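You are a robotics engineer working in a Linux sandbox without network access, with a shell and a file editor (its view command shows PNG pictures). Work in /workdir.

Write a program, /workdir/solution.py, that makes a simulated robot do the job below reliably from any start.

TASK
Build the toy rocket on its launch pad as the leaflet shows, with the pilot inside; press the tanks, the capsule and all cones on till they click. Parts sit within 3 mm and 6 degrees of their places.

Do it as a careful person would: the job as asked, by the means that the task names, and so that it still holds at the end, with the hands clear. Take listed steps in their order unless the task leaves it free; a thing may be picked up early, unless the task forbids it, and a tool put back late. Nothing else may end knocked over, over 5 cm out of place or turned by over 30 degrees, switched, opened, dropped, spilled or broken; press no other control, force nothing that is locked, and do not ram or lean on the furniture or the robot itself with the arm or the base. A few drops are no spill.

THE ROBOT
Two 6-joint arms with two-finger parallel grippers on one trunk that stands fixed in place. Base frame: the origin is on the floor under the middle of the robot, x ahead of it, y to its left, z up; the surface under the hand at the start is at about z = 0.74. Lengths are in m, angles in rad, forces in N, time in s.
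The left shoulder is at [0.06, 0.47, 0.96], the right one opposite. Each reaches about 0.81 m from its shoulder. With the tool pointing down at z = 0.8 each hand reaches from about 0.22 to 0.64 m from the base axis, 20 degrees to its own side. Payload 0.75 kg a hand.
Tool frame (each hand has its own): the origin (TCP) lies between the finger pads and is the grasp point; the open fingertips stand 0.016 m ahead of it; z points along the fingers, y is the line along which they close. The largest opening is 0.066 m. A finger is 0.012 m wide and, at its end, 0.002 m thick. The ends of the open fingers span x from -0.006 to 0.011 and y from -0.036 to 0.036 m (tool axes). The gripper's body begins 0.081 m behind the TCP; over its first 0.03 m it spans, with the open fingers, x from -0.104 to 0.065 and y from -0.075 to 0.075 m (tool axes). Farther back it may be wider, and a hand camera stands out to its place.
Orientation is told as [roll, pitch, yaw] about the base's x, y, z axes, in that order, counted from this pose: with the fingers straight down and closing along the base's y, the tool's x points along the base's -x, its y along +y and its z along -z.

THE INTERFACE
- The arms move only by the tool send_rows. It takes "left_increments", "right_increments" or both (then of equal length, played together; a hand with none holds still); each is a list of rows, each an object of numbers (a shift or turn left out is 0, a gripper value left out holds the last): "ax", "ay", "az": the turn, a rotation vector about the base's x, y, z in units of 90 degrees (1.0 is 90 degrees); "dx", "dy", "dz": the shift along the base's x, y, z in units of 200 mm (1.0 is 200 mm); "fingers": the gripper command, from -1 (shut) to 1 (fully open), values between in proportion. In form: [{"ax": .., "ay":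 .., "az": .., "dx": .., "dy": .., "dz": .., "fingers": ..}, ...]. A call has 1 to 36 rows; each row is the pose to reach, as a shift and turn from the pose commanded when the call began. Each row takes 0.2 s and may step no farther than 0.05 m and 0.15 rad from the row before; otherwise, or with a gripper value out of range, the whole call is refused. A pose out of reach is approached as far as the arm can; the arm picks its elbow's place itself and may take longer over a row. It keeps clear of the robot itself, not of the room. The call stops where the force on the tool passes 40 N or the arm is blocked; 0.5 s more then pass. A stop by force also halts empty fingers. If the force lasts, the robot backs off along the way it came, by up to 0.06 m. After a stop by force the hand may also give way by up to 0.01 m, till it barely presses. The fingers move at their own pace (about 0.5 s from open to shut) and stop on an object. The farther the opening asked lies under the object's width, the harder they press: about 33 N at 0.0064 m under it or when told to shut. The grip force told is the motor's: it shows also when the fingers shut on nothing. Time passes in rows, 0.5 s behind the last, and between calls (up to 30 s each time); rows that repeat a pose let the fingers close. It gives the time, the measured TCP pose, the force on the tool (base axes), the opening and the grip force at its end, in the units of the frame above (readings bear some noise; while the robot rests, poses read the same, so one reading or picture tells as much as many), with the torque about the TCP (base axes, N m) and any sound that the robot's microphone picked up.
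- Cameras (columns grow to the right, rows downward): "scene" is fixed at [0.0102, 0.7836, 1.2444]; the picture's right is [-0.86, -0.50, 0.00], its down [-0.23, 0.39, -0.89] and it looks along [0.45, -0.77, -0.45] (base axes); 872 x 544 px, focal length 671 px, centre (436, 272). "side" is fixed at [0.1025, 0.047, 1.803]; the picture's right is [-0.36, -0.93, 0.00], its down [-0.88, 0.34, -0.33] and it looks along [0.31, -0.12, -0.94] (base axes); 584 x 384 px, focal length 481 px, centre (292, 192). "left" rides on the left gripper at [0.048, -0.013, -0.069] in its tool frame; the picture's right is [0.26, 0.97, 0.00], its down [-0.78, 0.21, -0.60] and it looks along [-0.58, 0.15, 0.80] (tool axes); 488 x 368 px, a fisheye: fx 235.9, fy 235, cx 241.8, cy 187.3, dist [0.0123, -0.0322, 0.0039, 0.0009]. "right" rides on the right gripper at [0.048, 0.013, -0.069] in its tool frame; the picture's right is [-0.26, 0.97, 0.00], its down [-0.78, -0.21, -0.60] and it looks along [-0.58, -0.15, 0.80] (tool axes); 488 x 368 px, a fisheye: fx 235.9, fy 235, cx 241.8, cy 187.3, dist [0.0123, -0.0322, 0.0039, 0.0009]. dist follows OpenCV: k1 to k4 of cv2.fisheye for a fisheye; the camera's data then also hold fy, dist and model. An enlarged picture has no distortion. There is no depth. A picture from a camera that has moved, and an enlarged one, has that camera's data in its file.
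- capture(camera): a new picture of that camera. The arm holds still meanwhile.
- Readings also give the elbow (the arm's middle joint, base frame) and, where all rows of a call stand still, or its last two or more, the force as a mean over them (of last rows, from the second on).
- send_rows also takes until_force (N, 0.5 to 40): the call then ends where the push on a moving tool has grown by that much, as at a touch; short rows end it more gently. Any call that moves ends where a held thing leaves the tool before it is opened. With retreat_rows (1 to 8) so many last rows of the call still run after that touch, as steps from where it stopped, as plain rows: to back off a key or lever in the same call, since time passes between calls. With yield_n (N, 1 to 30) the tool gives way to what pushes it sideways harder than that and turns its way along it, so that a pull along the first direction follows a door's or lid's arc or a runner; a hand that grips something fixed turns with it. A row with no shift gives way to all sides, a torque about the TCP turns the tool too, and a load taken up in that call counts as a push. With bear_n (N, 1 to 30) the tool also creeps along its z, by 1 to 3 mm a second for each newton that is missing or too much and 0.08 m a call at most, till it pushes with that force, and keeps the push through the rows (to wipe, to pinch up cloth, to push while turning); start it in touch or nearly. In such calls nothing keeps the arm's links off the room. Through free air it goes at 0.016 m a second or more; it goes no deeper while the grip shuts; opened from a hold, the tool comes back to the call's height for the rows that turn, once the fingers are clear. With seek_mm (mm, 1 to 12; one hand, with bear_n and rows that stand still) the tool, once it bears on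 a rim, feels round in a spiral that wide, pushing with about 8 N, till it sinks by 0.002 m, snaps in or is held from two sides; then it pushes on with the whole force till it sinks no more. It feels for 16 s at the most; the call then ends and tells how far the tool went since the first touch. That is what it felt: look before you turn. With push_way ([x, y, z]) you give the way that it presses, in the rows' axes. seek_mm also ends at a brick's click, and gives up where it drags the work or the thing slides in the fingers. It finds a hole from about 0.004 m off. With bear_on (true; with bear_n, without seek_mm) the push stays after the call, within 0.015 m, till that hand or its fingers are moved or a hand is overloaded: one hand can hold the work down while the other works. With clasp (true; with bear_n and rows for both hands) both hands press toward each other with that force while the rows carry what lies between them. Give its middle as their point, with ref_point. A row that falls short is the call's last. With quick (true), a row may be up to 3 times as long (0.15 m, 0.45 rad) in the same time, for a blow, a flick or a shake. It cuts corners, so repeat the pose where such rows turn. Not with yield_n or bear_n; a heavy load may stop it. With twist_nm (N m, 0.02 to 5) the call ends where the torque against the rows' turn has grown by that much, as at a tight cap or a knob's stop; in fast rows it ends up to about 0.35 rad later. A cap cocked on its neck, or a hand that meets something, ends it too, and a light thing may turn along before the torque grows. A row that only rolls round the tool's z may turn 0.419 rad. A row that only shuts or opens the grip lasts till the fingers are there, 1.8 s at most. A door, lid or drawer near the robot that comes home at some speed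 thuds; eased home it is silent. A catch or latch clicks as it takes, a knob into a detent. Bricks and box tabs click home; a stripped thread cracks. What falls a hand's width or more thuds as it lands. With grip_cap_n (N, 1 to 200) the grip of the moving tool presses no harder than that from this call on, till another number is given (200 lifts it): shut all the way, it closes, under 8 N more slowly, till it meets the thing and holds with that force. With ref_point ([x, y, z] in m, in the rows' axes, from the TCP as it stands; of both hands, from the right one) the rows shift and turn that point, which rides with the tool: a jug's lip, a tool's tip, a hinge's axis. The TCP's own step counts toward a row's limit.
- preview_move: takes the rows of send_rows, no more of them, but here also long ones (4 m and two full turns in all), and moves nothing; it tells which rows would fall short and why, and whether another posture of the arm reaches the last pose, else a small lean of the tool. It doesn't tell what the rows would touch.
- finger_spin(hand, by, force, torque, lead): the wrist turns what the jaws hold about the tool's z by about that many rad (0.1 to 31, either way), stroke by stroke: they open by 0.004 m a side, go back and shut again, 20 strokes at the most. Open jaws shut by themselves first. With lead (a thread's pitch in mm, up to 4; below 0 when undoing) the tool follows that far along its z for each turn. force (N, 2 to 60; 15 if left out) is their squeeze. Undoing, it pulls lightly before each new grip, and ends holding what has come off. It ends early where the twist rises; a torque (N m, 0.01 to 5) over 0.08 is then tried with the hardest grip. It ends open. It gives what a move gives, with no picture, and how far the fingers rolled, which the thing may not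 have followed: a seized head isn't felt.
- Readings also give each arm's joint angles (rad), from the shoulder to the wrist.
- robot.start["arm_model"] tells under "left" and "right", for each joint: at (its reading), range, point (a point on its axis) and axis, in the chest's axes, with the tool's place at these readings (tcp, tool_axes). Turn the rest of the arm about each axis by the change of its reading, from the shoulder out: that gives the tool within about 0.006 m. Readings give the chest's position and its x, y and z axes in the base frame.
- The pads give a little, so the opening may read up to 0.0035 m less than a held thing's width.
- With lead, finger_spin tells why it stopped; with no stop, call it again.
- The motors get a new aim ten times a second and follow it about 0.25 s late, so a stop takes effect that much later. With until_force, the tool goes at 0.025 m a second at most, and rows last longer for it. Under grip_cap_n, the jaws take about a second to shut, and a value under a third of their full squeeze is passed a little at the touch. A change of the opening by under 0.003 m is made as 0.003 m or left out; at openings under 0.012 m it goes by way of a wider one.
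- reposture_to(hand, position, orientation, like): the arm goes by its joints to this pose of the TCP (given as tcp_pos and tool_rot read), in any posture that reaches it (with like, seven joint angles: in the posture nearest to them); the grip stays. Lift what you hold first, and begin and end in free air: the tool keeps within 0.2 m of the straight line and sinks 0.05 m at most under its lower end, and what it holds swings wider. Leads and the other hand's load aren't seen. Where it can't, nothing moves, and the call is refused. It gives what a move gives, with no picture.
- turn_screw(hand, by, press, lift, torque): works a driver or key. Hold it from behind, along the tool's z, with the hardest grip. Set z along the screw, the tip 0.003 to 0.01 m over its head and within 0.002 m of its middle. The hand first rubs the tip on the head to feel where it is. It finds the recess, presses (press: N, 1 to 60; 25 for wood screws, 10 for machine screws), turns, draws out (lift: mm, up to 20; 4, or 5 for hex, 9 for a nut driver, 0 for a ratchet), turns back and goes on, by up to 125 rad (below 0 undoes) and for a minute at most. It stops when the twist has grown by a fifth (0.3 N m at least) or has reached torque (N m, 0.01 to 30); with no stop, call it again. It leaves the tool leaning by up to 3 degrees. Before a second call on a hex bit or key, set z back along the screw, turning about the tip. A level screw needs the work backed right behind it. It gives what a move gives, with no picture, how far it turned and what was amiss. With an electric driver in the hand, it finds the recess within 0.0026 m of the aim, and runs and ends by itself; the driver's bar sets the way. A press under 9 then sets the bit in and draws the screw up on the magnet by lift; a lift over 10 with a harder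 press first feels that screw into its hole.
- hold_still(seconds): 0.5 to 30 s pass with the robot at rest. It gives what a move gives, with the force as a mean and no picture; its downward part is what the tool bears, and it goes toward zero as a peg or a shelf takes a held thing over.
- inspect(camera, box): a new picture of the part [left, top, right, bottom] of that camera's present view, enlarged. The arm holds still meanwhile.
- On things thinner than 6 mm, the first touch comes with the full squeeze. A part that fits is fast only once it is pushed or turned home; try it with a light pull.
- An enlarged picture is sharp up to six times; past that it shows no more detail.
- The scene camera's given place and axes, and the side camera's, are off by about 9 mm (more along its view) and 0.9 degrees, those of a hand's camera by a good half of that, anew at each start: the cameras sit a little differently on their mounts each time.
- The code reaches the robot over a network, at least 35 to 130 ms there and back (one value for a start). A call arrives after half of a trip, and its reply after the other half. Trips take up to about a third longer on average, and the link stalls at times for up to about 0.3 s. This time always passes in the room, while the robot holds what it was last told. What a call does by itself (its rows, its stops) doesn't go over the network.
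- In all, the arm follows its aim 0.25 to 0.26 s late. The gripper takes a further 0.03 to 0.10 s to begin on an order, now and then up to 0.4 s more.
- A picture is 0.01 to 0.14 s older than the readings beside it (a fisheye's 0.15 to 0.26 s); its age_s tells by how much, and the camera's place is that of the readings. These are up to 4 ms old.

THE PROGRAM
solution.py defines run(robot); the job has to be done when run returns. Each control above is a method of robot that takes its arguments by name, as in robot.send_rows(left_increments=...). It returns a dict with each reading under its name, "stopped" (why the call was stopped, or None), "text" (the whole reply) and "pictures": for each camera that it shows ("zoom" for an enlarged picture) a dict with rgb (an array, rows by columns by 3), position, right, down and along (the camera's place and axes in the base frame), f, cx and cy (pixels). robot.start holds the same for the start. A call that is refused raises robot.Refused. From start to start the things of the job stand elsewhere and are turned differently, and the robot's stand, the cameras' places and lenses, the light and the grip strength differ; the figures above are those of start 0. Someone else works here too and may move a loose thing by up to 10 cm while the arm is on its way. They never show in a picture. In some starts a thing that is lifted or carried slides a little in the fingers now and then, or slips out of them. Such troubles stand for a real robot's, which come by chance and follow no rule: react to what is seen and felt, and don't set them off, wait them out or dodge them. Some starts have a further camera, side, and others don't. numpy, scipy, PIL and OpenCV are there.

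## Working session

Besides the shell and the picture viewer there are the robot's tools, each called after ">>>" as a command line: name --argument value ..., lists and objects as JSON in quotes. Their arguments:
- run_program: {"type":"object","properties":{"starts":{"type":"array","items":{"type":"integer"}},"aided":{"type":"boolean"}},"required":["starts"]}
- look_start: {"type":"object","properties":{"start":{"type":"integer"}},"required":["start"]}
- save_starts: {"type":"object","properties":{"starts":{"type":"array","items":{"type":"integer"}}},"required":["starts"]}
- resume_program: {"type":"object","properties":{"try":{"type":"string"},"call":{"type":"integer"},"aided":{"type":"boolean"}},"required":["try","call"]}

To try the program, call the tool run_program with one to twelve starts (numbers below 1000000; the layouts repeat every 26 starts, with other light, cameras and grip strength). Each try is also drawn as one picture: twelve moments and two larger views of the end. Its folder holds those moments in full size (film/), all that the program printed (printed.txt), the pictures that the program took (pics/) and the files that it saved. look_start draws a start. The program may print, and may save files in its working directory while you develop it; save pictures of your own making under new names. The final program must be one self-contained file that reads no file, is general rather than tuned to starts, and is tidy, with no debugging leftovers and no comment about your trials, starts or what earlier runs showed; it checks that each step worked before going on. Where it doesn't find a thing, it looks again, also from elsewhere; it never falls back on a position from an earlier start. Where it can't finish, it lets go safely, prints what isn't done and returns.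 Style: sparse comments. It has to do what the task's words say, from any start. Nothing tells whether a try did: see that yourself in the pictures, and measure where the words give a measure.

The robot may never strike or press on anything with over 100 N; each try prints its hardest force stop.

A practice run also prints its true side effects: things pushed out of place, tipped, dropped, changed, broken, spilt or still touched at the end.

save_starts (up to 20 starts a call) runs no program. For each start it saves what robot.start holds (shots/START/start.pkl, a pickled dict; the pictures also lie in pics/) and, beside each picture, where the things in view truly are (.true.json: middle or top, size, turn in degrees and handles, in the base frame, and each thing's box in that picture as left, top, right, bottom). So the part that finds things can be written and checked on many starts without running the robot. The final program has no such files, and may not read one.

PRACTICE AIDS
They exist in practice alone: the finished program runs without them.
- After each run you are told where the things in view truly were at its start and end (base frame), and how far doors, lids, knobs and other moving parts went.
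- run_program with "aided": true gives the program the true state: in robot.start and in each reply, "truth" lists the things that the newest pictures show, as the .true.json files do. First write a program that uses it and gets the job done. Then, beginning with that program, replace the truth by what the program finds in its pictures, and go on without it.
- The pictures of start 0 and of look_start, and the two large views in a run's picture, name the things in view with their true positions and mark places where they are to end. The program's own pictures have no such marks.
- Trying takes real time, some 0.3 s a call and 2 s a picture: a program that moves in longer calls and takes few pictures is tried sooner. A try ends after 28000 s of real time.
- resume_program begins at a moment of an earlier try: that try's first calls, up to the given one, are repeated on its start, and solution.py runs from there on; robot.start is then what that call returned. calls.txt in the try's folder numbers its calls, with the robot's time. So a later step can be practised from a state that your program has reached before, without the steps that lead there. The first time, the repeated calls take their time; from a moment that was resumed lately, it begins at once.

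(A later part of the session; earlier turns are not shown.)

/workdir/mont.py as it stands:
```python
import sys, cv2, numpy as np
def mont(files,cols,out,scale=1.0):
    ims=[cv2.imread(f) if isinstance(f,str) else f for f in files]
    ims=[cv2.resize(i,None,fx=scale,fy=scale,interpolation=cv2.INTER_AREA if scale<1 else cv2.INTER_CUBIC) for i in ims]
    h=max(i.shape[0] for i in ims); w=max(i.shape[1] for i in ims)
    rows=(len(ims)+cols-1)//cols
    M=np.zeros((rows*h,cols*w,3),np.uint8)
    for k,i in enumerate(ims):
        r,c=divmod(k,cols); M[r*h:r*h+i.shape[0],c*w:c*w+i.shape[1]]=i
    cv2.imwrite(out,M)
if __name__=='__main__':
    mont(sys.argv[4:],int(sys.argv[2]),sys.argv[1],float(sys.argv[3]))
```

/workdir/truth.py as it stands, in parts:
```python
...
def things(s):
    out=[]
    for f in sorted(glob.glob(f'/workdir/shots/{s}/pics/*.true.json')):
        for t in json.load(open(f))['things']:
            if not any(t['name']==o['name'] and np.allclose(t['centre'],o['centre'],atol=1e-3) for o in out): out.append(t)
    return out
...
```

```bash
cd /workdir; cat src/b_shapes.py src/d_vision.py
```

```text
# ---------------------------------------------------------------- solids (given in mm)

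NOTHING, YELLOW, ORANGE, RED, BLUE, GREEN, WHITE, GREY, BLACK, WOOD, FINGER = range(11)


def along_lines(A, B, step):
    """Evenly spaced points on the lines from A to B, with their directions."""
    if not len(A):
        return np.zeros((0, 3)), np.zeros((0, 3))
    n = np.maximum(1, np.round(np.linalg.norm(B - A, axis=1) / step)).astype(int)
    i = np.repeat(np.arange(len(A)), n)
    s = (np.arange(n.sum()) - np.repeat(np.cumsum(n) - n, n) + 0.5) / n[i]
    return A[i] + (B - A)[i] * s[:, None], unit(B - A)[i]


class Lathe:
    """A turned solid. Each (r, z, colour) starts a band; the outline runs up the outside."""

    def __init__(self, outline, at=(0, 0)):
        self.at = np.array([at[0], at[1], 0]) * MM
        rz = np.array([p[:2] for p in outline], float) * MM
        self.a, self.b = rz[:-1], rz[1:]
        self.colour = np.array([p[2] for p in outline[:-1]])
        d = unit(self.b - self.a)
        self.normal = np.c_[d[:, 1], -d[:, 0]]
        sharp = ((d[:-1] * d[1:]).sum(1) < np.cos(24 * DEG)) | (self.colour[:-1] != self.colour[1:])
        rims = np.r_[True, sharp, True] & (rz[:, 0] > 0.3 * MM)
        self.rims = rz[rims]
        self.corners = np.array([[r * np.cos(a), r * np.sin(a), z] for r, z in rz
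                                 for a in np.arange(12) * np.pi / 6]) + self.at

    def cast(self, eye, rays):
        o = eye - self.at
        (r0, z0), (r1, z1) = self.a.T, self.b.T
        dx, dy, dz = rays.T[:, :, None]
        flat = np.abs(z1 - z0) < 1e-7
        k = (r1 - r0) / np.where(flat, 1, z1 - z0)
        ro = r0 + k * (o[2] - z0)
        A = dx * dx + dy * dy - (k * dz) ** 2
        B = o[0] * dx + o[1] * dy - ro * k * dz
        C = o[0] ** 2 + o[1] ** 2 - ro ** 2
        with np.errstate(all="ignore"):
            t = (-B - np.sign(z1 - z0) * np.sqrt(B * B - A * C)) / A
            z = o[2] + t * dz
            good = (z - z0) * (z - z1) <= 0
            t = np.where(flat, (z0 - o[2]) / dz, t)
            r = np.hypot(o[0] + t * dx, o[1] + t * dy)
            good = np.where(flat, (r - r0) * (r - r1) <= 0, good) & (t > 0)
        t = np.where(good, t, np.inf)
        return t.min(1), self.colour[t.argmin(1)]

    def edges(self, eye, step):
        o = eye - self.at
        P, D = [], []
        for r, z in self.rims:
            n = max(8, int(round(2 * np.pi * r / step)))
            a = (np.arange(n) + 0.5) * 2 * np.pi / n
            P.append(np.c_[r * np.cos(a), r * np.sin(a), np.full(n, z)])
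            D.append(np.c_[-np.sin(a), np.cos(a), np.zeros(n)])
        nr, nz = self.normal.T
        with np.errstate(all="ignore"):
            c = (nr * self.a[:, 0] + nz * (self.a[:, 1] - o[2])) / (nr * np.hypot(o[0], o[1]))
        grazed = (nr > 0.05) & (np.abs(c) < 1)
        for side in (-1, 1):
            a = heading(o) + side * np.arccos(c[grazed])
            A, B = (np.c_[e[grazed, 0] * np.cos(a), e[grazed, 0] * np.sin(a), e[grazed, 1]]
                    for e in (self.a, self.b))
            p, d = along_lines(A, B, step)
            P.append(p)
            D.append(d)
        return np.vstack(P) + self.at, np.vstack(D)


class Hull:
    """A convex solid."""

    def __init__(self, points, colour):
        self.corners = np.array(points, float) * MM
        self.colour = colour
        hull = ConvexHull(self.corners)
        eq = hull.equations
        self.planes = eq[np.unique(eq.round(6) + 0.0, axis=0, return_index=True)[1]]
        lines = sorted((tuple(sorted(np.delete(hull.simplices[i], k))), i, j)
                       for i, near in enumerate(hull.neighbors) for k, j in enumerate(near)
                       if i < j and eq[i, :3] @ eq[j, :3] < 0.9999)
        self.lines = np.array([l[0] for l in lines])
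        self.faces = eq[[l[1:] for l in lines], :]

    def cast(self, eye, rays):
        rate = rays @ self.planes[:, :3].T
        with np.errstate(all="ignore"):
            t = -(self.planes[:, :3] @ eye + self.planes[:, 3]) / rate
        near = np.where(rate < 0, t, -np.inf).max(1)
        far = np.where(rate >= 0, t, np.inf).min(1)
        return np.where((near < far) & (far > 0), np.maximum(near, 1e-4), np.inf), np.full(len(rays), self.colour)

    def edges(self, eye, step):
        front = self.faces[..., :3] @ eye + self.faces[..., 3] > 0
        sharp = (self.faces[:, 0, :3] * self.faces[:, 1, :3]).sum(1) < np.cos(24 * DEG)
        lines = self.lines[(front[:, 0] != front[:, 1]) | (front[:, 0] & sharp)]
        return along_lines(self.corners[lines[:, 0]], self.corners[lines[:, 1]], step)


class Plate:
    """Closed outlines (outer and holes) drawn out from z0 to z1."""

    def __init__(self, loops, z0, z1, colour):
        loops = [np.array(l, float) * MM for l in loops]
        self.a = np.vstack(loops)
        self.b = np.vstack([np.roll(l, -1, 0) for l in loops])
        self.before = np.vstack([np.roll(l, 1, 0) for l in loops])
        self.z = np.array([z0, z1]) * MM
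        self.colour = colour
        self.corners = np.vstack([np.c_[self.a, np.full(len(self.a), z)] for z in self.z])

    def cast(self, eye, rays):
        e, w = self.b - self.a, self.a - eye[:2]
        dx, dy, dz = rays.T[:, :, None]
        with np.errstate(all="ignore"):
            det = dx * e[:, 1] - dy * e[:, 0]
            t = (w[:, 0] * e[:, 1] - w[:, 1] * e[:, 0]) / det
            s = (w[:, 0] * dy - w[:, 1] * dx) / det
            crossed = (s >= 0) & (s < 1)
            z = eye[2] + t * dz
            wall = np.where(crossed & (t > 0) & (z >= self.z[0]) & (z <= self.z[1]), t, np.inf).min(1)
            cap = (self.z[int(eye[2] > self.z.mean())] - eye[2]) / dz
        inside = ((crossed & (t > cap)).sum(1) % 2 == 1) & (cap[:, 0] > 0)
        return np.minimum(wall, np.where(inside, cap[:, 0], np.inf)), np.full(len(rays), self.colour)

    def edges(self, eye, step):
        u, v, w = unit(self.a - self.before), unit(self.b - self.a), self.a - eye[:2]
        grazed = (u[:, 0] * w[:, 1] - u[:, 1] * w[:, 0]) * (v[:, 0] * w[:, 1] - v[:, 1] * w[:, 0]) < 0
        posts = self.a[grazed | ((u * v).sum(1) < np.cos(35 * DEG))]

        def at(P, z):
            return np.c_[P, np.full(len(P), z)]

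        z0, z1 = self.z
        return along_lines(np.vstack([at(self.a, z0), at(self.a, z1), at(posts, z0)]),
                           np.vstack([at(self.b, z0), at(self.b, z1), at(posts, z1)]), step)


class Shape:
    def __init__(self, *solids):
        self.solids = solids
        self.balls = []
        for s in solids:
            middle = (s.corners.min(0) + s.corners.max(0)) / 2
            self.balls.append((middle, 1.05 * np.linalg.norm(s.corners - middle, axis=1).max()))
        corners = np.vstack([s.corners for s in solids])
        self.corners = corners[ConvexHull(corners).vertices]
        self.middle = (corners.min(0) + corners.max(0)) / 2
        self.radius = np.linalg.norm(corners - self.middle, axis=1).max()

    def cast(self, eye, rays):
        """Distance and colour of the first hit along each unit ray."""
        depth, colour = np.full(len(rays), np.inf), np.zeros(len(rays), int)
        for solid, (middle, radius) in zip(self.solids, self.balls):
            to = middle - eye
            i = np.flatnonzero(to @ to - (rays @ to) ** 2 < radius ** 2)
            if len(i):
                t, c = solid.cast(eye, rays[i])
                nearer = t < depth[i]
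                depth[i[nearer]], colour[i[nearer]] = t[nearer], c[nearer]
        return depth, colour

    def edges(self, eye, step):
        P, D = zip(*(s.edges(eye, step) for s in self.solids))
        return np.vstack(P), np.vstack(D)


# ---------------------------------------------------------------- pictures and model fitting

def ramp(x, lo, hi):
    return np.clip((x - lo) / (hi - lo), 0, 1)


def colour_maps(rgb):
    """For each colour of the kit, how well each pixel agrees with it (0 to 1)."""
    top, low = rgb.max(2), rgb.min(2)
    sat = (top - low) / (top + 10)
    hue = cv2.cvtColor(rgb, cv2.COLOR_RGB2HSV)[..., 0]

    def tint(middle, half, soft, least):
        return ramp(np.abs(wrap(hue - middle, 360)), half + soft, half) * ramp(sat, least - 0.15, least)

    pale = ramp(sat, 0.42, 0.25)
    black = np.maximum(ramp(top, 45, 25), ramp(top, 130, 60) * pale)
    return np.stack([np.ones_like(top), tint(50, 9, 6, 0.35), tint(18, 8, 6, 0.62), tint(0, 10, 7, 0.5),
                     tint(225, 20, 15, 0.42), tint(135, 30, 15, 0.42), pale * ramp(top, 35, 70),
                     pale * ramp(top, 235, 200), black, tint(30, 8, 7, 0.35) * ramp(sat, 0.85, 0.7), black], 2)


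class View:
    """A picture with its lens. Poses handed to it are in the camera's frame."""

    def __init__(self, picture, gain=1.0):
        self.rgb = cv2.GaussianBlur(picture["rgb"].astype(np.float32), (0, 0), 0.7) * np.float32(gain)
        self.size = np.array(self.rgb.shape[1::-1])
        self.f = np.array([picture["f"], picture.get("fy", picture["f"])])
        self.centre = np.array([picture["cx"], picture["cy"]]) - 0.5
        self.dist = picture.get("dist")
        self.colours = colour_maps(self.rgb).astype(np.float32)
        self.told = pose(ortho(np.array([picture[k] for k in ("right", "down", "along")]).T), picture["position"])

    def bend(self, t):
        return t * np.polyval(np.r_[self.dist[::-1], 1], t * t)

    def project(self, P):
        if self.dist is None:
            return P[:, :2] / np.maximum(P[:, 2:], 1e-4) * self.f + self.centre
        r = np.hypot(P[:, 0], P[:, 1]) + 1e-12
        return P[:, :2] * (self.bend(np.minimum(np.arctan2(r, P[:, 2]), 1.6)) / r)[:, None] * self.f + self.centre

    def rays(self, uv):
        xy = (np.asarray(uv, float) - self.centre) / self.f
        if self.dist is None:
            return unit(np.c_[xy, np.ones(len(xy))])
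        r = np.linalg.norm(xy, axis=1) + 1e-12
        table = np.linspace(0, 1.6, 400)
        t = np.interp(r, self.bend(table), table)
        return np.c_[xy * (np.sin(t) / r)[:, None], np.cos(t)]

    def inside(self, uv, margin=0):
        good = ((uv >= margin) & (uv <= self.size - 1 - margin)).all(-1)
        if self.dist is not None:
            good &= np.linalg.norm(uv - self.centre, axis=-1) < 1.02 * self.f[0] - margin
        return good

    def sample(self, uv):
        uv = uv.astype(np.float32)
        return cv2.remap(self.rgb, uv[..., 0], uv[..., 1], cv2.INTER_LINEAR, borderMode=cv2.BORDER_REPLICATE)

    def agrees(self, uv, colour):
        u, v = np.moveaxis(np.clip(np.round(uv), 0, self.size - 1).astype(int), -1, 0)
        return self.colours[v, u, colour]


def cast(bodies, rays):
    """Distance, colour and number of the first of the (shape, pose) bodies on each ray."""
    depth, colour, which = np.full(len(rays), np.inf), np.zeros(len(rays), int), np.full(len(rays), -1)
    for k, (shape, T) in enumerate(bodies):
        t, c = shape.cast(-T[:3, 3] @ T[:3, :3], rays @ T[:3, :3])
        nearer = t < depth
        depth[nearer], colour[nearer], which[nearer] = t[nearer], c[nearer], k
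    return depth, colour, which


class Outline:
    """The edge points of a body that a view should show, with the colours on their two sides."""

    def __init__(self, view, shape, T, others=(), pixels=7.0):
        self.view = view
        middle = apply(T, shape.middle)
        near = view.project(np.array([middle, middle + norm(middle) * 0.01 * unit(np.cross(middle, [0, 1, 0.1]))]))
        self.scale = max(norm(near[1] - near[0]), 0.5) / (norm(middle) * 0.01)
        self.step = max(pixels / self.scale, shape.radius / 70)
        P, D = shape.edges(-T[:3, 3] @ T[:3, :3], self.step)
        X = apply(T, P)
        uv = view.project(X)
        tangent = view.project(X + 1e-5 * D @ T[:3, :3].T) - uv
        i = np.flatnonzero(view.inside(uv, 4) & (X[:, 2] > 0.005)
                           & (np.linalg.norm(tangent, axis=1) > 0.25e-5 * self.scale))
        normal = unit(tangent[i])[:, ::-1] * [1, -1]
        rays = view.rays(np.vstack([uv[i] + s * normal for s in (-0.3, 0.3, -2.5, 2.5)]))
        depth, colour, which = (a.reshape(4, -1) for a in cast([(shape, T), *others], rays))
        behind = depth[:2] - np.linalg.norm(X[i], axis=1)
        slack = 0.25 * MM + 1.2 / self.scale
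        seen = behind.max(0) > -slack
        self.rim = (which[0] == 0) != (which[1] == 0)
        seen &= ~((colour[2:] == FINGER).any(0) & (colour[2:] == BLACK).any(0))
        self.index = i[seen]
        self.points, self.uv, self.normal = P[self.index], uv[self.index], normal[seen]
        self.sides, self.rim = colour[2:, seen], self.rim[seen]
        self.strong = (self.sides[0] != self.sides[1])
        self.weight = np.where(self.strong, 1.0, 0.4)

    def scan(self, reach):
        """For each point and each whole offset along its normal: edge strength and likeness."""
        view = self.view
        s = np.arange(-reach - 3, reach + 4)
        uv = self.uv[:, None] + s[None, :, None] * self.normal[:, None]
        across = 1.5 * (self.normal[:, ::-1] * [1, -1])[:, None]
        rgb = (view.sample(uv - across) + view.sample(uv) + view.sample(uv + across)) / 3
        slope = np.linalg.norm(rgb[:, 2:] - rgb[:, :-2], axis=2)
        contrast = (slope / (rgb[:, 1:-1].mean(2) + 40))[:, 2:-2]
        fits = view.agrees(uv[:, :-6], self.sides[0][:, None]) * view.agrees(uv[:, 6:], self.sides[1][:, None])
        likeness = contrast ** 2 / (contrast ** 2 + 0.12 ** 2) * (0.1 + 0.9 * fits) * view.inside(uv[:, 3:-3], 1)
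        return slope[:, 1:-1], likeness

    def candidates(self, reach):
        """The sub-pixel offsets of the edges near each point, with their likeness."""
        slope, likeness = self.scan(reach)
        a, b, c = slope[:, :-2], slope[:, 1:-1], slope[:, 2:]
        peak = (b > a) & (b >= c)
        offset = np.arange(-reach, reach + 1) + np.where(peak, 0.5 * (a - c) / np.minimum(a - 2 * b + c, -1e-6), 0)
        return offset, likeness * peak * (b / (b.max(1, keepdims=True) + 1e-6)) ** 0.3

    def offsets(self, T):
        """How far the points have moved along their normals at pose T, and the rates of that."""
        X = apply(T, self.points)
        uv = self.view.project(X)
        rate = np.stack([((self.view.project(X + 1e-6 * e) - uv) * self.normal).sum(1) for e in np.eye(3)], 1) * 1e6
        return ((uv - self.uv) * self.normal).sum(1), np.c_[rate, np.cross(X - T[:3, 3], rate)]


def blend(offset, likeness, moved, sigma):
    """The likely edge offset from each point and how much to trust it."""
    d = offset - moved[:, None]
    w = likeness * np.exp(-0.5 * (d / sigma) ** 2)
    total = w.sum(1)
    return (w * d).sum(1) / (total + 1e-9), total / (total + 0.15)


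def spread(T, shift, tilt, spin, axis=None):
    """The stiffness of a belief in pose T: its uncertainty in place, across its axis and about it."""
    axis = T[:3, 2] if axis is None else axis
    K = np.zeros((6, 6))
    K[:3, :3] = np.eye(3) / shift ** 2
    K[3:, 3:] = np.eye(3) / tilt ** 2 + np.outer(axis, axis) * (spin ** -2 - tilt ** -2)
    return K


class Fit:
    """A body's pose refined against its edges in views (view, frame to camera, other bodies)."""

    def __init__(self, shape, T, views, belief, stiffness, reaches=(16, 8, 4, 3)):
        self.info = stiffness
        for reach in reaches:
            sets = []
            for view, C, others in views:
                line = Outline(view, shape, C @ T, [(s, C @ P) for s, P in others], 7.0 if reach > 4 else 5.0)
                if len(line.points) >= 5:
                    sets.append((line, C, *line.candidates(reach)))
            for sigma in np.geomspace(reach * 0.5, max(0.7, reach * 0.15), 5):
                H, g = stiffness.copy(), stiffness @ gap(belief, T)
                for line, C, offset, likeness in sets:
                    moved, J = line.offsets(C @ T)
                    J = np.c_[J[:, :3] @ C[:3, :3], J[:, 3:] @ C[:3, :3]]
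                    error, trust = blend(offset, likeness, moved, sigma)
                    w = trust * line.weight / (1.5 * sigma) ** 2
                    H += J.T @ (J * w[:, None])
                    g += J.T @ (w * error)
                T = nudged(T, np.linalg.solve(H, g))
                self.info = H
        self.T, self.lines = T, [s[0] for s in sets]
        self.count = sum(line.weight.sum() for line in self.lines)
        self.score = sum(line.weight @ blend(offset, likeness, line.offsets(C @ T)[0], 1.0)[1]
                         for line, C, offset, likeness in sets) / max(self.count, 10)


def best_shifts(view, shape, T, others, reach, count=1):
    """The turns of the line of sight, within reach (rad), at which a body best fits the picture."""
    line = Outline(view, shape, T, others)
    if line.strong.sum() < 8:
        return []
    middle = apply(T, shape.middle)
    pixels = reach * norm(middle) * line.scale
    size = shape.radius * line.scale
    cell = max(1.0, min(size / 25, 6.0), pixels / 45)
    small = cv2.resize(view.rgb, None, fx=1 / cell, fy=1 / cell, interpolation=cv2.INTER_AREA)
    tints = np.dstack([cv2.resize(view.colours[..., k], small.shape[1::-1], interpolation=cv2.INTER_AREA)
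                       for k in range(view.colours.shape[2])])
    n = int(np.ceil(pixels / cell))
    m = n + 5
    small = np.pad(small, ((m, m), (m, m), (0, 0)), "edge")
    tints = np.pad(tints, ((m, m), (m, m), (0, 0)), constant_values=0.5)
    total = np.zeros((2 * n + 1, 2 * n + 1), np.float32)
    chosen = np.flatnonzero(line.strong)
    for i in chosen[::len(chosen) // 150 + 1]:
        ends = np.round((line.uv[i] + 0.5) / cell - 0.5 + np.outer([-1.6, 1.6], line.normal[i])).astype(int) + m
        a, b = (np.s_[v - n:v + n + 1, u - n:u + n + 1] for u, v in ends)
        contrast = np.linalg.norm(small[a] - small[b], axis=2) / ((small[a] + small[b]).mean(2) / 2 + 40)
        fits = tints[a][..., line.sides[0, i]] * tints[b][..., line.sides[1, i]]
        total += contrast / (contrast + 0.25) * (0.1 + 0.9 * fits)
    y, x = np.mgrid[-n:n + 1, -n:n + 1]
    total = cv2.GaussianBlur(total, (0, 0), 0.8) * (1 - 0.15 * (x * x + y * y) / n ** 2)
    found = []
    for _ in range(count):
        v, u = np.unravel_index(total.argmax(), total.shape)
        uv = view.project(middle[None]) + cell * np.array([u - n, v - n])
        found.append(swing(unit(middle), view.rays(uv)[0]))
        total[np.hypot(x + n - u, y + n - v) < max(3, 0.2 * size / cell)] = 0
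    return found
```

```bash
cd /workdir; cat dev/kin.py dev/vis.py dev/pmodels.py dev/t_cal.py
```

```text
import numpy as np, cv2, pickle, time
from scipy.spatial.transform import Rotation as Rot
np.set_printoptions(precision=4,suppress=True,linewidth=220)
R0=np.diag([-1.,1,-1]); J6=[0,1,3,4,5,6]
def rot(v): return cv2.Rodrigues(np.asarray(v,float).reshape(3,1))[0]
def rvec(R): return Rot.from_matrix(R).as_rotvec()
def pose(R,p):
    T=np.eye(4); T[:3,:3]=R; T[:3,3]=p; return T
def inv(T): return pose(T[:3,:3].T,-T[:3,:3].T@T[:3,3])
def ortho(M):
    u,_,v=np.linalg.svd(M); return u@v
class Kin:
    def __init__(s,start,side):
        m=start['arm_model'][side]; ch=np.array(start['chest position']).round(2)
        s.q0=np.array(m['at'])[J6]; s.P=np.array(m['point'])[J6]+ch
        A=np.array(m['axis'])[J6]; s.A=A/np.linalg.norm(A,axis=1)[:,None]
        s.T0=pose(ortho(np.array(m['tool_axes']).T),np.array(m['tcp'])+ch); s.lim=np.array(m['range'])[J6]; s.S=s.P[1]
    def fk(s,q,jac=False):
        T=np.eye(4); ax=[];pt=[]
        for i in range(6):
            ax.append(T[:3,:3]@s.A[i]); pt.append(T[:3,:3]@s.P[i]+T[:3,3])
            R=rot(s.A[i]*(q[i]-s.q0[i])); T=T@pose(R,s.P[i]-R@s.P[i])
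        T=T@s.T0
        if not jac: return T
        ax=np.array(ax); return T,np.vstack([np.cross(ax,T[:3,3]-np.array(pt)).T,ax.T])
    def ik(s,T,q):
        q=np.array(q,float)
        for i in range(100):
            F,J=s.fk(q,True); e=np.r_[T[:3,3]-F[:3,3],rvec(T[:3,:3]@F[:3,:3].T)]
            if np.abs(e).max()<1e-7: return q
            d=np.linalg.solve(J.T@J+1e-6*np.eye(6),J.T@e); q+=d*min(1,0.3/np.abs(d).max())
        return None
class Arm:
    def __init__(s,robot,side):
        s.r=robot; s.side=side; s.k=Kin(robot.start,side); s.read(robot.start); s.cmd=s.T.copy()
    def read(s,r):
        s.last=r; d=s.side
        s.T=pose(Rot.from_euler('xyz',r[d+'_tool_rot']).as_matrix()@R0,r[d+'_tcp_pos']); s.q=np.array(r[d+'_joint angles'])[J6]
        s.F=np.array(r[d+'_ft_force']); s.w=r[d+'_width']
    def rows(s,Ts,f=None,**kw):
        rows=[]
        for T in Ts:
            a=(T[:3,3]-s.cmd[:3,3])/0.2; b=rvec(T[:3,:3]@s.cmd[:3,:3].T)/(np.pi/2)
            row=dict(dx=a[0],dy=a[1],dz=a[2],ax=b[0],ay=b[1],az=b[2])
            if f is not None: row['fingers']=f
            rows.append({k:float(v) for k,v in row.items()})
        r=s.r.send_rows(**{s.side+'_increments':rows},**kw); s.cmd=Ts[-1].copy(); s.read(r)
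        if r['stopped'] or 'reach' in r['text']: print('!!',r['stopped'],[l for l in r['text'].split('\n') if 'reach' in l])
        return r
    def go(s,T,hold=0,step=0.03,f=None,**kw):
        d=T[:3,3]-s.cmd[:3,3]; v=rvec(T[:3,:3]@s.cmd[:3,:3].T)
        n=max(1,int(np.ceil(max(np.linalg.norm(d)/step,np.linalg.norm(v)/0.12))))
        Ts=[pose(rot(v*i/n)@s.cmd[:3,:3],s.cmd[:3,3]+d*i/n) for i in list(range(1,n+1))+[n]*hold]
        for i in range(0,len(Ts),36): r=s.rows(Ts[i:i+36],f,**kw)
        return r
    def aim(s,p,tilt,yaw=None):
        p=np.array(p,float)
        if yaw is None: yaw=np.arctan2(*(p-s.k.S)[1::-1])
        return pose(rot([0,0,yaw])@rot([0,-np.radians(tilt),0])@R0,p)
def campose(p): return pose(ortho(np.array([p['right'],p['down'],p['along']]).T),p['position'])
def fish(p,Pc):
    r=np.hypot(Pc[:,0],Pc[:,1]); t=np.arctan2(r,Pc[:,2]); k=p['dist']; td=t*(1+k[0]*t**2+k[1]*t**4+k[2]*t**6+k[3]*t**8)
    return np.c_[p['f']*td*Pc[:,0]/r+p['cx'],p['fy']*td*Pc[:,1]/r+p['cy']]
def zoom_at(robot,arm,pts,margin=10):
    p0=robot.start['pictures'][arm.side]; X=inv(Arm(robot,arm.side).T)@campose(p0)
    C=inv(arm.T@X); uv=fish(p0,np.asarray(pts)@C[:3,:3].T+C[:3,3])
    lo=np.maximum(uv.min(0)-margin,0); hi=np.minimum(uv.max(0)+margin,[488,368])
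    if (hi-lo).min()<10: return None
    return robot.inspect(camera=arm.side,box=[int(lo[0]),int(lo[1]),int(hi[0]),int(hi[1])])['pictures']['zoom']
def ring(c,r,z0,z1): return np.array([[c[0]+r*np.cos(a),c[1]+r*np.sin(a),z] for a in np.arange(12)*np.pi/6 for z in (z0,z1)])
import os,pickle,sys,time
for _f in ['a_geom','b_shapes','c_models','d_vision']:
    _p='/workdir/src/%s.py'%_f
    if os.path.exists(_p): exec(compile(open(_p).read(),_p,'exec'))
np.set_printoptions(precision=4,suppress=True,linewidth=200)
def draw(view,bodies,k=2,others=()):
    im=cv2.resize(np.clip(255*(view.rgb/255)**0.7,0,255).astype('u1')[...,::-1],None,fx=k,fy=k,interpolation=cv2.INTER_CUBIC).copy()
    for i,(s,T) in enumerate(bodies):
        l=Outline(view,s,T,[b for j,b in enumerate(bodies) if j!=i]+list(others),pixels=5)
        for p,st in zip(l.uv,l.strong):
            cv2.circle(im,tuple(np.round(((p+0.5)*k-0.5)*16).astype(int)),12,(0,255,0) if st else (255,0,255),-1,cv2.LINE_AA,4)
    return im
sys.path.insert(0,'/workdir')
from mont import mont
from vis import *
def hexa(R,z0,z1): return [(R*np.cos(a),R*np.sin(a),z) for a in np.pi/6+np.arange(6)*np.pi/3 for z in (z0,z1)]
def sq(h,z): return [(x*h,y*h,z) for x in (-1,1) for y in (-1,1)]
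def stud(r,z0,z1,c,col,cz=None): return [(r,z0,col),(r,z1-(cz or c),col),(r-c,z1,col),(0,z1,col)]
def arc(r,a0,a1,n,c=(0,0)): return [(c[0]+r*np.cos(a),c[1]+r*np.sin(a)) for a in np.linspace(a0,a1,n)]
M={}
def model(fixed=(),**p):
    def d(f): M[f.__name__]=(f,p,fixed); return f
    return d
class P(dict): __getattr__=dict.__getitem__
@model(fixed=('R','top'),R=80,z0=5,z1=15,r=11.5,zc=35,cc=1,h=8,zt=51,ht=6.5,top=57,pr=4.6,pz=29,pc=1.3,px=42)
def pad(p): return Shape(Hull(hexa(p.R,p.z0,p.z1),YELLOW),Lathe(stud(p.r,p.z1,p.zc,p.cc,GREY)),Hull(sq(p.h,p.zc)+sq(p.h,p.zt)+sq(p.ht,p.top),GREY),
      *[Lathe(stud(p.pr,p.z1,p.pz,p.pc,GREY),(s*p.px,0)) for s in (-1,1)])
@model(fixed=('top','zb'),R=25.7,h=44,top=54,r=10,c=1.5,n=2.6,w=5.2,r1=20.5,r0=16,zb=4)
def tail(p):
    loop=[]; a=np.arcsin(p.n/p.R)
    for k in range(4):
        t=np.pi/4+k*np.pi/2; R=rot([0,0,t])[:2,:2]
        loop+=[R@q for q in [(p.r1,-p.n),(p.r1,-p.w),(p.r0,-p.w),(p.r0,p.w),(p.r1,p.w),(p.r1,p.n)]+arc(p.R,a,np.pi/2-a,9)]
    return Shape(Plate([loop],0,p.h,WHITE),Lathe(stud(p.r,p.h,p.top,p.c,WHITE)))
@model(fixed=('R',),R=26,h=40,top=56,r=10,c=1.5)
def fuel(p): return Shape(Lathe([(0,0,ORANGE),(p.R,0,ORANGE),(p.R,p.h,ORANGE)]+stud(p.r,p.h,p.top,p.c,ORANGE)))
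@model(fixed=('R',),R=26,h=32,top=42,r=10,c=1.5,b0=12,b1=20)
def oxy(p): return Shape(Lathe([(0,0,WHITE),(p.R,0,WHITE),(p.R,p.b0,BLUE),(p.R,p.b1,WHITE),(p.R,p.h,WHITE)]+stud(p.r,p.h,p.top,p.c,WHITE)))
@model(fixed=('R',),R=26,h0=9,R1=18,h=20,top=30,r=10,c=1.5)
def adapter(p): return Shape(Lathe([(0,0,BLACK),(p.R,0,BLACK),(p.R,p.h0,BLACK),(p.R1,p.h,BLACK)]+stud(p.r,p.h,p.top,p.c,BLACK)))
@model(fixed=('R',),R=19,b0=12,b1=19,h=28,top=36,r=11,c=0.8,ri=8.3)
def capsule(p): return Shape(Lathe([(0,0,BLUE),(p.R,0,BLUE),(p.R,p.b0,WHITE),(p.R,p.b1,BLUE),(p.R,p.h,BLUE),(p.r,p.h,BLUE),(p.r,p.top-p.c,BLUE),(p.r-p.c,p.top,BLUE),(p.ri,p.top,BLUE),(p.ri,14,BLUE),(0,14,BLUE)]))
def ogive(p): return Shape(Lathe([(0,0,RED),(p.R,0,RED)]+[(p.rt+(p.R-p.rt)*(1-p.a*s-(1-p.a)*s**p.e),p.h+(p.top-p.h)*s,RED) for s in np.linspace(0,1,8)]+[(0,p.top,RED)]))
@model(fixed=('R',),R=19,h=10,top=44,rt=1.5,a=0.15,e=2.2)
def nose(p): return ogive(p)
@model(fixed=('R',),R=13,h=9,top=30,rt=1.5,a=0.15,e=2.2)
def cone(p): return ogive(p)
@model(fixed=('top',),R=7.4,h=17,rn=5,zn=20,Rh=7.4,b0=23,b1=26.5,h2=28,rt=3.5,top=32,c=1)
def pilot(p): return Shape(Lathe([(0,0,GREEN),(p.R-p.c,0,GREEN),(p.R,p.c,GREEN),(p.R,p.h,GREEN),(p.rn,p.zn,GREEN),(p.Rh,p.b0,YELLOW),(p.Rh,p.b1,GREEN),(p.Rh,p.h2,GREEN),(p.rt,p.top,GREEN),(0,p.top,GREEN)]))
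@model(fixed=('top',),R=13,k0=9,k1=15,r0=86,r1=98,h=105,top=119,r=5,c=1.3)
def booster(p): return Shape(Lathe([(0,0,WHITE),(p.R,0,WHITE),(p.R,p.k0,BLACK),(p.R,p.k1,WHITE),(p.R,p.r0,RED),(p.R,p.r1,WHITE),(p.R,p.h,WHITE)]+stud(p.r,p.h,p.top,p.c,WHITE)))
@model(fixed=('R',),R=22,r1=17,h=12,r2=17,top=20,ri=12.5)
def bell(p): return Shape(Lathe([(p.ri,0,BLACK),(p.R,0,BLACK),(p.r1,p.h,BLACK),(p.r2,p.top,BLACK),(p.ri,p.top,BLACK),(p.ri,0,BLACK)]))
@model(fixed=('R',),R=26,w=12,x=42,rh=6,rc=11,t=6)
def yoke(p):
    a=np.arcsin(p.w/p.R); half=arc(p.w,-np.pi/2,np.pi/2,11,(p.x,0))+arc(p.R,a,np.pi-a,14)
    return Shape(Plate([half+[(-x,-y) for x,y in half],arc(p.rc,0,2*np.pi,21)[:-1]]+[arc(p.rh,0,2*np.pi,15,(s*p.x,0))[:-1] for s in (-1,1)],0,p.t,BLACK))
@model(fixed=('top','L'),L=43,top=61.5,t=2,w=4.5,d=3.5,zr=22,xt=10,zo=16,xb=30,xk=10)
def fin(p):
    # origin: back of the rail, at the foot's level; x outward
    side=[(p.d,p.top),(p.xt,p.top),(p.L,p.zo),(p.L,0),(p.xb,0),(p.xk,p.zr),(p.d,p.zr)]
    ex=lambda pts:[(x,s*p.t,z) for x,z in pts for s in (-1,1)]
    return Shape(Hull([(x,s*p.w,z) for x in (0,p.d) for s in (-1,1) for z in (p.zr,p.top)],RED),Hull(ex(side[:6]),RED),Hull(ex([(p.d-0.5,p.top),(p.xk+0.01,p.top-0.01),(p.xk+0.01,p.zr+0.01),(p.d-0.5,p.zr)]),RED))
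def make(n,p=None): return M[n][0](P(p or M[n][1]))
def shapefit(n,obs,p=None,iters=(8,6,4,3,3,2),fixed=None,sd=2.0):
    """obs: list of [view,T,others]"""
    f,p0,fx=M[n]; p=dict(p or p0); keys=[k for k in p if k not in (fixed or fx)]; K=len(keys); N=len(obs); start=dict(p)
    for reach in iters:
        S=make(n,p); Sd=[make(n,{**p,k:p[k]+1e-4}) for k in keys]; rows=[]
        for v,T,oth in obs:
            l=Outline(v,S,T,oth,4.0); eye=-T[:3,3]@T[:3,:3]; _,J=l.offsets(T); P0=S.edges(eye,l.step)[0]
            cols=[]
            for s in Sd:
                Pn=s.edges(eye,l.step)[0]
                d=(Pn-P0)[l.index]/1e-4 if len(Pn)==len(P0) else 0*l.points
                d[np.linalg.norm(d,axis=1)>0.03]=0
                cols.append(((d@T[:3,:3].T)*J[:,:3]).sum(1))
            rows.append((l,np.array(cols).T,J,*l.candidates(reach)))
        x=np.zeros(K+6*N)
        for sigma in np.geomspace(reach*0.5,0.8,6):
            H=np.diag(np.r_[[1/sd**2]*K,np.tile([1/0.01**2]*3+[1/0.1**2]*3,N)]); g=-H@x; g[:K]+=np.array([start[k]-p[k] for k in keys])/sd**2
            for i,(l,A,J,off,lk) in enumerate(rows):
                B=np.zeros((len(A),len(x))); B[:,:K]=A; B[:,K+6*i:K+6*i+6]=J
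                e,t=blend(off,lk,B@x,sigma); w=t/sigma**2; H+=B.T@(B*w[:,None]); g+=B.T@(w*e)
            x+=np.linalg.solve(H,g)
        for i,k in enumerate(keys): p[k]+=x[i]
        for i,o in enumerate(obs): o[1]=nudged(o[1],x[K+6*i:K+6*i+6])
    s=np.sqrt(np.diag(np.linalg.inv(H)))
    print(n,', '.join(f"{k}={p[k]:.2f}"+(f"({s[keys.index(k)]:.2f})" if k in keys else '') for k in p))
    return p
def locate(v,S,T0,reach=8*DEG,yaws=(0,),others=[],depths=(1,)):
    best=None
    for y in yaws:
      for dd in depths:
        T1=T0@upright([0,0,0],y); T1[:3,3]*=dd
        for R in best_shifts(v,S,T1,others,reach,2):
            T=pose(R)@T1; f=Fit(S,T,[(v,np.eye(4),others)],T,spread(T,0.015,0.08,0.1),(20,12,8,4,3))
            if best is None or f.score>best.score: best=f
    return best
def crop(v,S,T,k=2,size=460):
    im=draw(v,[(S,T)],k); uv=v.project(apply(T,S.corners))*k; lo=uv.min(0)-15; hi=uv.max(0)+15; c=(lo+hi)/2; r=(hi-lo).max()/2
    k2=size/(2*r)*k; im=draw(v,[(S,T)],k2); c=c*k2/k
    return cv2.getRectSubPix(im,(size,size),(float(c[0]),float(c[1])))
def finger_solids(p,w,sg):
    yi=lambda z:w/2+p.y0+p.s*(16-z)
    yo=lambda z:w/2+min(p.t0+p.k*(16-z),p.T)
    ex=lambda pts:[(x,sg*f(z),z) for x,z in pts for f in (yi,yo)]
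    xr=lambda z:p.xa+(p.xr-p.xa)*(16-z)/70; xf=lambda z:p.xb+(p.xf-p.xb)*(16-z)/50
    zk=16-(p.T-p.t0)/p.k
    blade=[(p.xa,16),(p.xb,16),(xf(zk),zk),(xf(-56),-56),(xr(-56),-56),(xr(zk),zk)]
    kn=[(xf(p.zn)-0.2,p.zn)]+[(p.xc+p.rc*np.cos(a),p.zc+p.rc*np.sin(a)) for a in np.radians([55,30,5,-20,-45,-70])]+[(10,-58)]
    return [Hull(ex(blade),FINGER),Hull(ex(kn),FINGER),Hull(ex([(p.x0,-56.5),(p.x1,-56.5),(p.x1,-81),(p.x0,-81)]),FINGER)]
@model(fixed=('xa',),y0=0,s=0.04,t0=2,k=0.4,T=24,xa=-3,xb=6,xr=-17,xf=22,zn=-33,xc=26,zc=-50,rc=10,x0=-12,x1=28)
def hand(p): return Shape(*finger_solids(p,p.w,1),*finger_solids(p,p.w,-1))
from vis import *
import kin
from scipy.optimize import least_squares
log=pickle.load(open('pad3.pkl','rb')); st=pickle.load(open('/workdir/shots/3/start.pkl','rb')); k=kin.Kin(st,'right')
X=inv(log[24]['T'])@log[24]['told']
L=log[:25]
for l in L: l['qr']=k.ik(l['told']@inv(X),l['q'])
def feats(q):
    T,J=k.fk(q,True); 
    up=0.306*np.sin(q[1]+0.196); fo=np.sin(q[1]+q[2]); A=J[3:].T; z=T[:3,2]
    tq=lambda i:np.cross(z,[0,0,-1])@A[i]
    return up/0.306,fo,tq(1),tq(3),tq(4)
def model(p,q):
    u,f,t1,t3,t4=feats(q)
    d=p[:6]+np.array([0,p[12]*u+p[13]*f+p[14]*t1,p[15]*f+p[16]*t1,p[17]*t3,p[18]*t4,0])
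    return k.fk(q+d)@X@nudged(np.eye(4),p[6:12])
def res(p):
    W=upright([0.394+p[19],-0.096+p[20],0.74+p[22]],-73*DEG+p[21])
    r=[gap(inv(model(p,l['qr']))@W,l['fit'])*np.r_[[1/0.0003]*3,[1/0.002]*3] for l in L]
    return np.r_[np.concatenate(r),p/np.r_[[0.05]*6,[0.004]*3,[0.01]*3,[0.03]*7,0.0005,0.0005,0.01,0.002]]
s=least_squares(res,np.zeros(23)); p=s.x; sd=np.sqrt(np.diag(np.linalg.inv(s.jac.T@s.jac)))
for n,a,b,u in [('off',0,6,DEG),('camp',6,9,MM),('camr',9,12,DEG),('sag',12,19,DEG),('pad',19,23,MM)]: print(n,(p[a:b]/u).round(2),(sd[a:b]/u).round(2))
r=res(p)[:6*len(L)].reshape(-1,6)*np.r_[[0.3]*3,[0.002/DEG]*3]; print(r.std(0),np.abs(r).max(0))
```

View /workdir/start0/pics/000_scene.png

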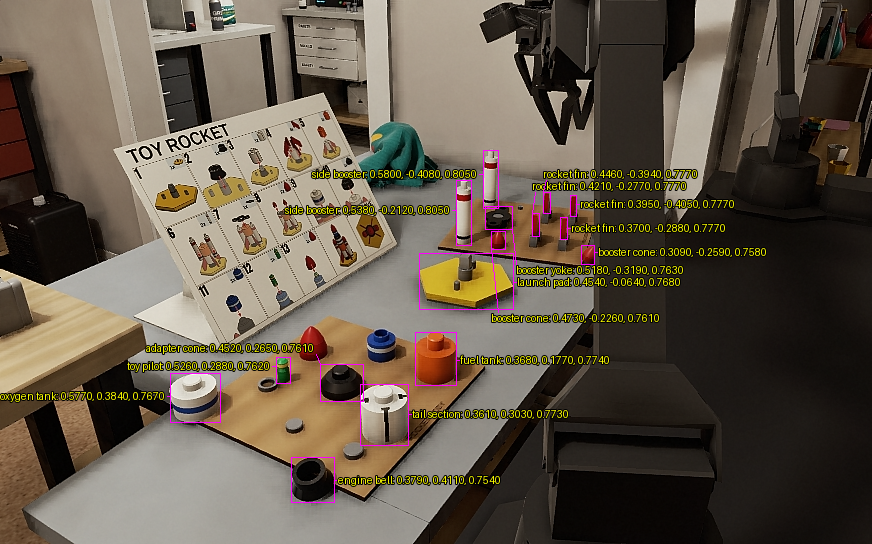

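View /workdir/start0/pics/000_side.png

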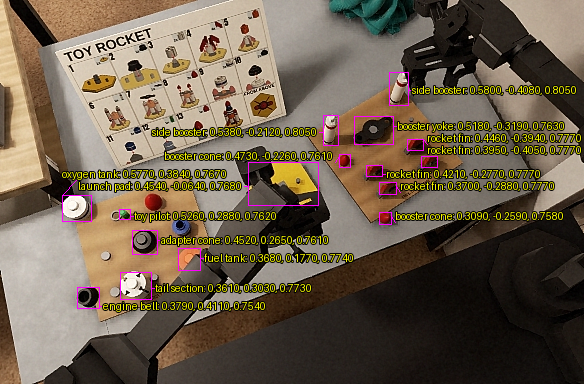

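```bash
cd /workdir; cat solution.py; cat truth.py mont.py last.sh; ls v runs runs/003_start0/pics; python -c "
from truth import *
for t in things(3): print(t)
"
```

```text
import sys; sys.path.insert(0,'/workdir/dev')
from kin import *
def run(robot):
    A={s:Arm(robot,s) for s in ('left','right')}; log=[]; L=A['left']; R=A['right']
    def keep(a,tag,z): log.append(dict(tag=tag,side=a.side,q=a.q.copy(),T=a.T.copy(),w=a.w,pic=z,TL=L.T.copy(),TR=R.T.copy(),wl=L.w,wr=R.w))
    def look(a,tag,c,r,z0,z1,m=16): keep(a,tag,zoom_at(robot,a,ring(c,r,z0,z1),m))
    L.go(L.aim([0.25,0.45,0.95],0))
    # fingers against the table
    for a,p in ((R,[0.42,-0.12,0.86]),(L,[0.36,0.47,0.85])):
        a.go(a.aim([p[0]-0.05,p[1]-0.05,0.97],0)); a.go(a.aim(p,0),hold=1)
        for f in (1,0.5,0,-0.5,-1):
            a.go(a.cmd,f=f,hold=2); keep(a,'fing',robot.inspect(camera=a.side,box=[60,70,428,368])['pictures']['zoom'])
            keep(a,'fingf',robot.capture(camera=a.side)['pictures'][a.side])
        a.go(a.cmd,f=1); a.go(a.aim([0.3,p[1]*0.5+np.sign(p[1])*0.15,0.97],0))
    # right looks at the left gripper
    for yaw in (-np.pi/4,np.pi/4,-3*np.pi/4):
        L.go(L.aim([0.33,0.08,0.93],0,yaw-np.pi/4+np.pi/2*0),hold=1) if False else None
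    R.go(R.aim([0.33,-0.10,0.95],50,np.pi/2),hold=1)
    for yaw in (0,-np.pi/2,np.pi/2):
        L.go(L.aim([0.33,0.08,0.93],0,yaw),hold=1); R.read(L.last)
        keep(R,'grip',zoom_at(robot,R,ring([0.33,0.08],0.11,0.90,1.08),10))
        keep(R,'grip',zoom_at(robot,R,ring([0.33,0.08],0.05,0.90,1.02),10))
    R.go(R.aim([0.3,-0.3,0.97],0)); L.go(L.aim([0.3,0.3,0.97],0))
    items=[(L,'tail',[0.322,0.217],0.054),(L,'fuel',[0.322,0.129],0.056),(L,'bell',[0.27,0.284],0.025),(L,'oxy',[0.511,0.342],0.042),(L,'adapter',[0.436,0.274],0.03),(L,'pilot',[0.464,0.122],0.032),
      (L,'capsule',[0.404,0.137],0.035),(L,'nose',[0.50,0.16],0.04),
      (R,'pad',[0.394,-0.096],0.05),(R,'fin',[0.334,-0.291],0.062),(R,'fin',[0.298,-0.406],0.062),(R,'yoke',[0.447,-0.391],0.02),(R,'cone',[0.368,-0.49],0.03),(R,'booster',[0.517,-0.308],0.119)]
    for a,n,c,h in items:
        az=np.arctan2(*(np.array(c)-a.k.S[:2])[::-1])
        for tilt,dy,back,up in ((0,-0.8,0.0,0.045),(0,0.8,0.0,0.045),(22,0,0.05,0.045)):
            d=np.array([np.cos(az+dy),np.sin(az+dy),0]); p=np.array([*c,max(0.746+h+up,0.845)])-d*back
            if n=='yoke' or n=='cone': p[2]=0.86; p[0]-=0.03
            up_=a.cmd.copy(); up_[2,3]=0.93; a.go(up_)
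            a.go(a.aim([p[0],p[1],0.93],tilt,az+dy)); a.go(a.aim(p,tilt,az+dy),hold=1)
            look(a,n,c,0.055 if n in('yoke','nose','capsule') else 0.03,0.746,0.746+h)
        if n=='nose': L.go(L.aim([0.35,0.3,0.97],0))
    pickle.dump(log,open('log.pkl','wb'))
import json,glob,numpy as np
def things(s):
    out=[]
    for f in sorted(glob.glob(f'/workdir/shots/{s}/pics/*.true.json')):
        for t in json.load(open(f))['things']:
            if not any(t['name']==o['name'] and np.allclose(t['centre'],o['centre'],atol=1e-3) for o in out): out.append(t)
    return out
if __name__=='__main__':
    from collections import defaultdict
    D=defaultdict(list)
    for s in range(40):
        for t in things(s): D[t['name']].append((s,t))
    for n,l in D.items():
        c=np.array([t['centre'] for s,t in l])
        print(n,len(l),l[0][1]['size'],'min',c.min(0),'max',c.max(0),'tilts',sorted(set(t['tilt'] for s,t in l)), set(k for s,t in l for k in t))
        print('   yaw',[int(t['yaw']) for s,t in l][:40])
import sys, cv2, numpy as np
def mont(files,cols,out,scale=1.0):
    ims=[cv2.imread(f) if isinstance(f,str) else f for f in files]
    ims=[cv2.resize(i,None,fx=scale,fy=scale,interpolation=cv2.INTER_AREA if scale<1 else cv2.INTER_CUBIC) for i in ims]
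    h=max(i.shape[0] for i in ims); w=max(i.shape[1] for i in ims)
    rows=(len(ims)+cols-1)//cols
    M=np.zeros((rows*h,cols*w,3),np.uint8)
    for k,i in enumerate(ims):
        r,c=divmod(k,cols); M[r*h:r*h+i.shape[0],c*w:c*w+i.shape[1]]=i
    cv2.imwrite(out,M)
if __name__=='__main__':
    mont(sys.argv[4:],int(sys.argv[2]),sys.argv[1],float(sys.argv[3]))
d=$(ls -d /workdir/runs/* | sort -V | tail -1); echo $d; date; cut -c1-${2:-220} $d/printed.txt | tail -${1:-60}
runs:
003_start0
004_start0
005_start0
006_start3
007_start3
008_start3

runs/003_start0/pics:
000_left.json
000_left.png
000_right.json
000_right.png
000_scene.json
000_scene.png
000_side.json
000_side.png
001_zoom.json
001_zoom.png
002_zoom.json
002_zoom.png
003_zoom.json
003_zoom.png
004_zoom.json
004_zoom.png
005_zoom.json
005_zoom.png
006_zoom.json
006_zoom.png
007_zoom.json
007_zoom.png
008_zoom.json
008_zoom.png
009_zoom.json
009_zoom.png
010_zoom.json
010_zoom.png
011_zoom.json
011_zoom.png

v:
a.png
b.png
{'name': 'launch pad', 'centre': [0.394, -0.096, 0.768], 'size': [0.139, 0.16, 0.057], 'yaw': -73.0, 'tilt': 0, 'foot_top_z': [0.74, 0.797], 'box': [81, 32, 209, 167]}
{'name': 'engine bell', 'centre': [0.27, 0.284, 0.755], 'size': [0.044, 0.044, 0.02], 'yaw': 154.0, 'tilt': 15, 'foot_top_z': [0.738, 0.772], 'box': [415, 86, 446, 122]}
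{'name': 'tail section', 'centre': [0.322, 0.217, 0.773], 'size': [0.051, 0.051, 0.054], 'yaw': -90.0, 'tilt': 0, 'foot_top_z': [0.746, 0.8], 'box': [370, 94, 423, 147]}
{'name': 'rocket fin', 'centre': [0.334, -0.291, 0.777], 'size': [0.043, 0.009, 0.062], 'yaw': -107.0, 'tilt': 0, 'foot_top_z': [0.746, 0.807], 'box': [9, 39, 44, 77]}
{'name': 'rocket fin', 'centre': [0.298, -0.406, 0.777], 'size': [0.043, 0.009, 0.062], 'yaw': -107.0, 'tilt': 0, 'foot_top_z': [0.746, 0.807]}
{'name': 'rocket fin', 'centre': [0.383, -0.307, 0.777], 'size': [0.043, 0.009, 0.062], 'yaw': -107.0, 'tilt': 0, 'foot_top_z': [0.746, 0.807], 'box': [5, 75, 34, 108]}
{'name': 'rocket fin', 'centre': [0.347, -0.421, 0.777], 'size': [0.043, 0.009, 0.062], 'yaw': -107.0, 'tilt': 0, 'foot_top_z': [0.746, 0.807]}
{'name': 'side booster', 'centre': [0.517, -0.308, 0.805], 'size': [0.026, 0.026, 0.119], 'yaw': -107.0, 'tilt': 0, 'foot_top_z': [0.746, 0.865]}
{'name': 'side booster', 'centre': [0.457, -0.499, 0.805], 'size': [0.026, 0.026, 0.119], 'yaw': -107.0, 'tilt': 0, 'foot_top_z': [0.746, 0.865]}
{'name': 'booster yoke', 'centre': [0.447, -0.391, 0.763], 'size': [0.108, 0.052, 0.006], 'yaw': -107.0, 'tilt': 0, 'foot_top_z': [0.76, 0.766], 'box': [-17, 92, 24, 149]}
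{'name': 'toy pilot', 'centre': [0.464, 0.122, 0.762], 'size': [0.015, 0.015, 0.032], 'yaw': 157.0, 'tilt': 0, 'foot_top_z': [0.746, 0.778], 'box': [290, 181, 305, 200]}
{'name': 'fuel tank', 'centre': [0.322, 0.129, 0.774], 'size': [0.052, 0.052, 0.056], 'yaw': -90.0, 'tilt': 0, 'foot_top_z': [0.746, 0.802], 'box': [316, 69, 375, 124]}
{'name': 'booster cone', 'centre': [0.454, -0.289, 0.761], 'size': [0.026, 0.026, 0.03], 'yaw': -107.0, 'tilt': 0, 'foot_top_z': [0.746, 0.776], 'box': [26, 120, 45, 142]}
{'name': 'booster cone', 'centre': [0.368, -0.49, 0.761], 'size': [0.026, 0.026, 0.03], 'yaw': 138.0, 'tilt': 0, 'foot_top_z': [0.746, 0.776]}
{'name': 'oxygen tank', 'centre': [0.511, 0.342, 0.767], 'size': [0.052, 0.052, 0.042], 'yaw': -12.0, 'tilt': 0, 'foot_top_z': [0.746, 0.788]}
{'name': 'adapter cone', 'centre': [0.436, 0.274, 0.761], 'size': [0.052, 0.052, 0.03], 'yaw': -16.0, 'tilt': 0, 'foot_top_z': [0.746, 0.776], 'box': [369, 175, 397, 204]}
```

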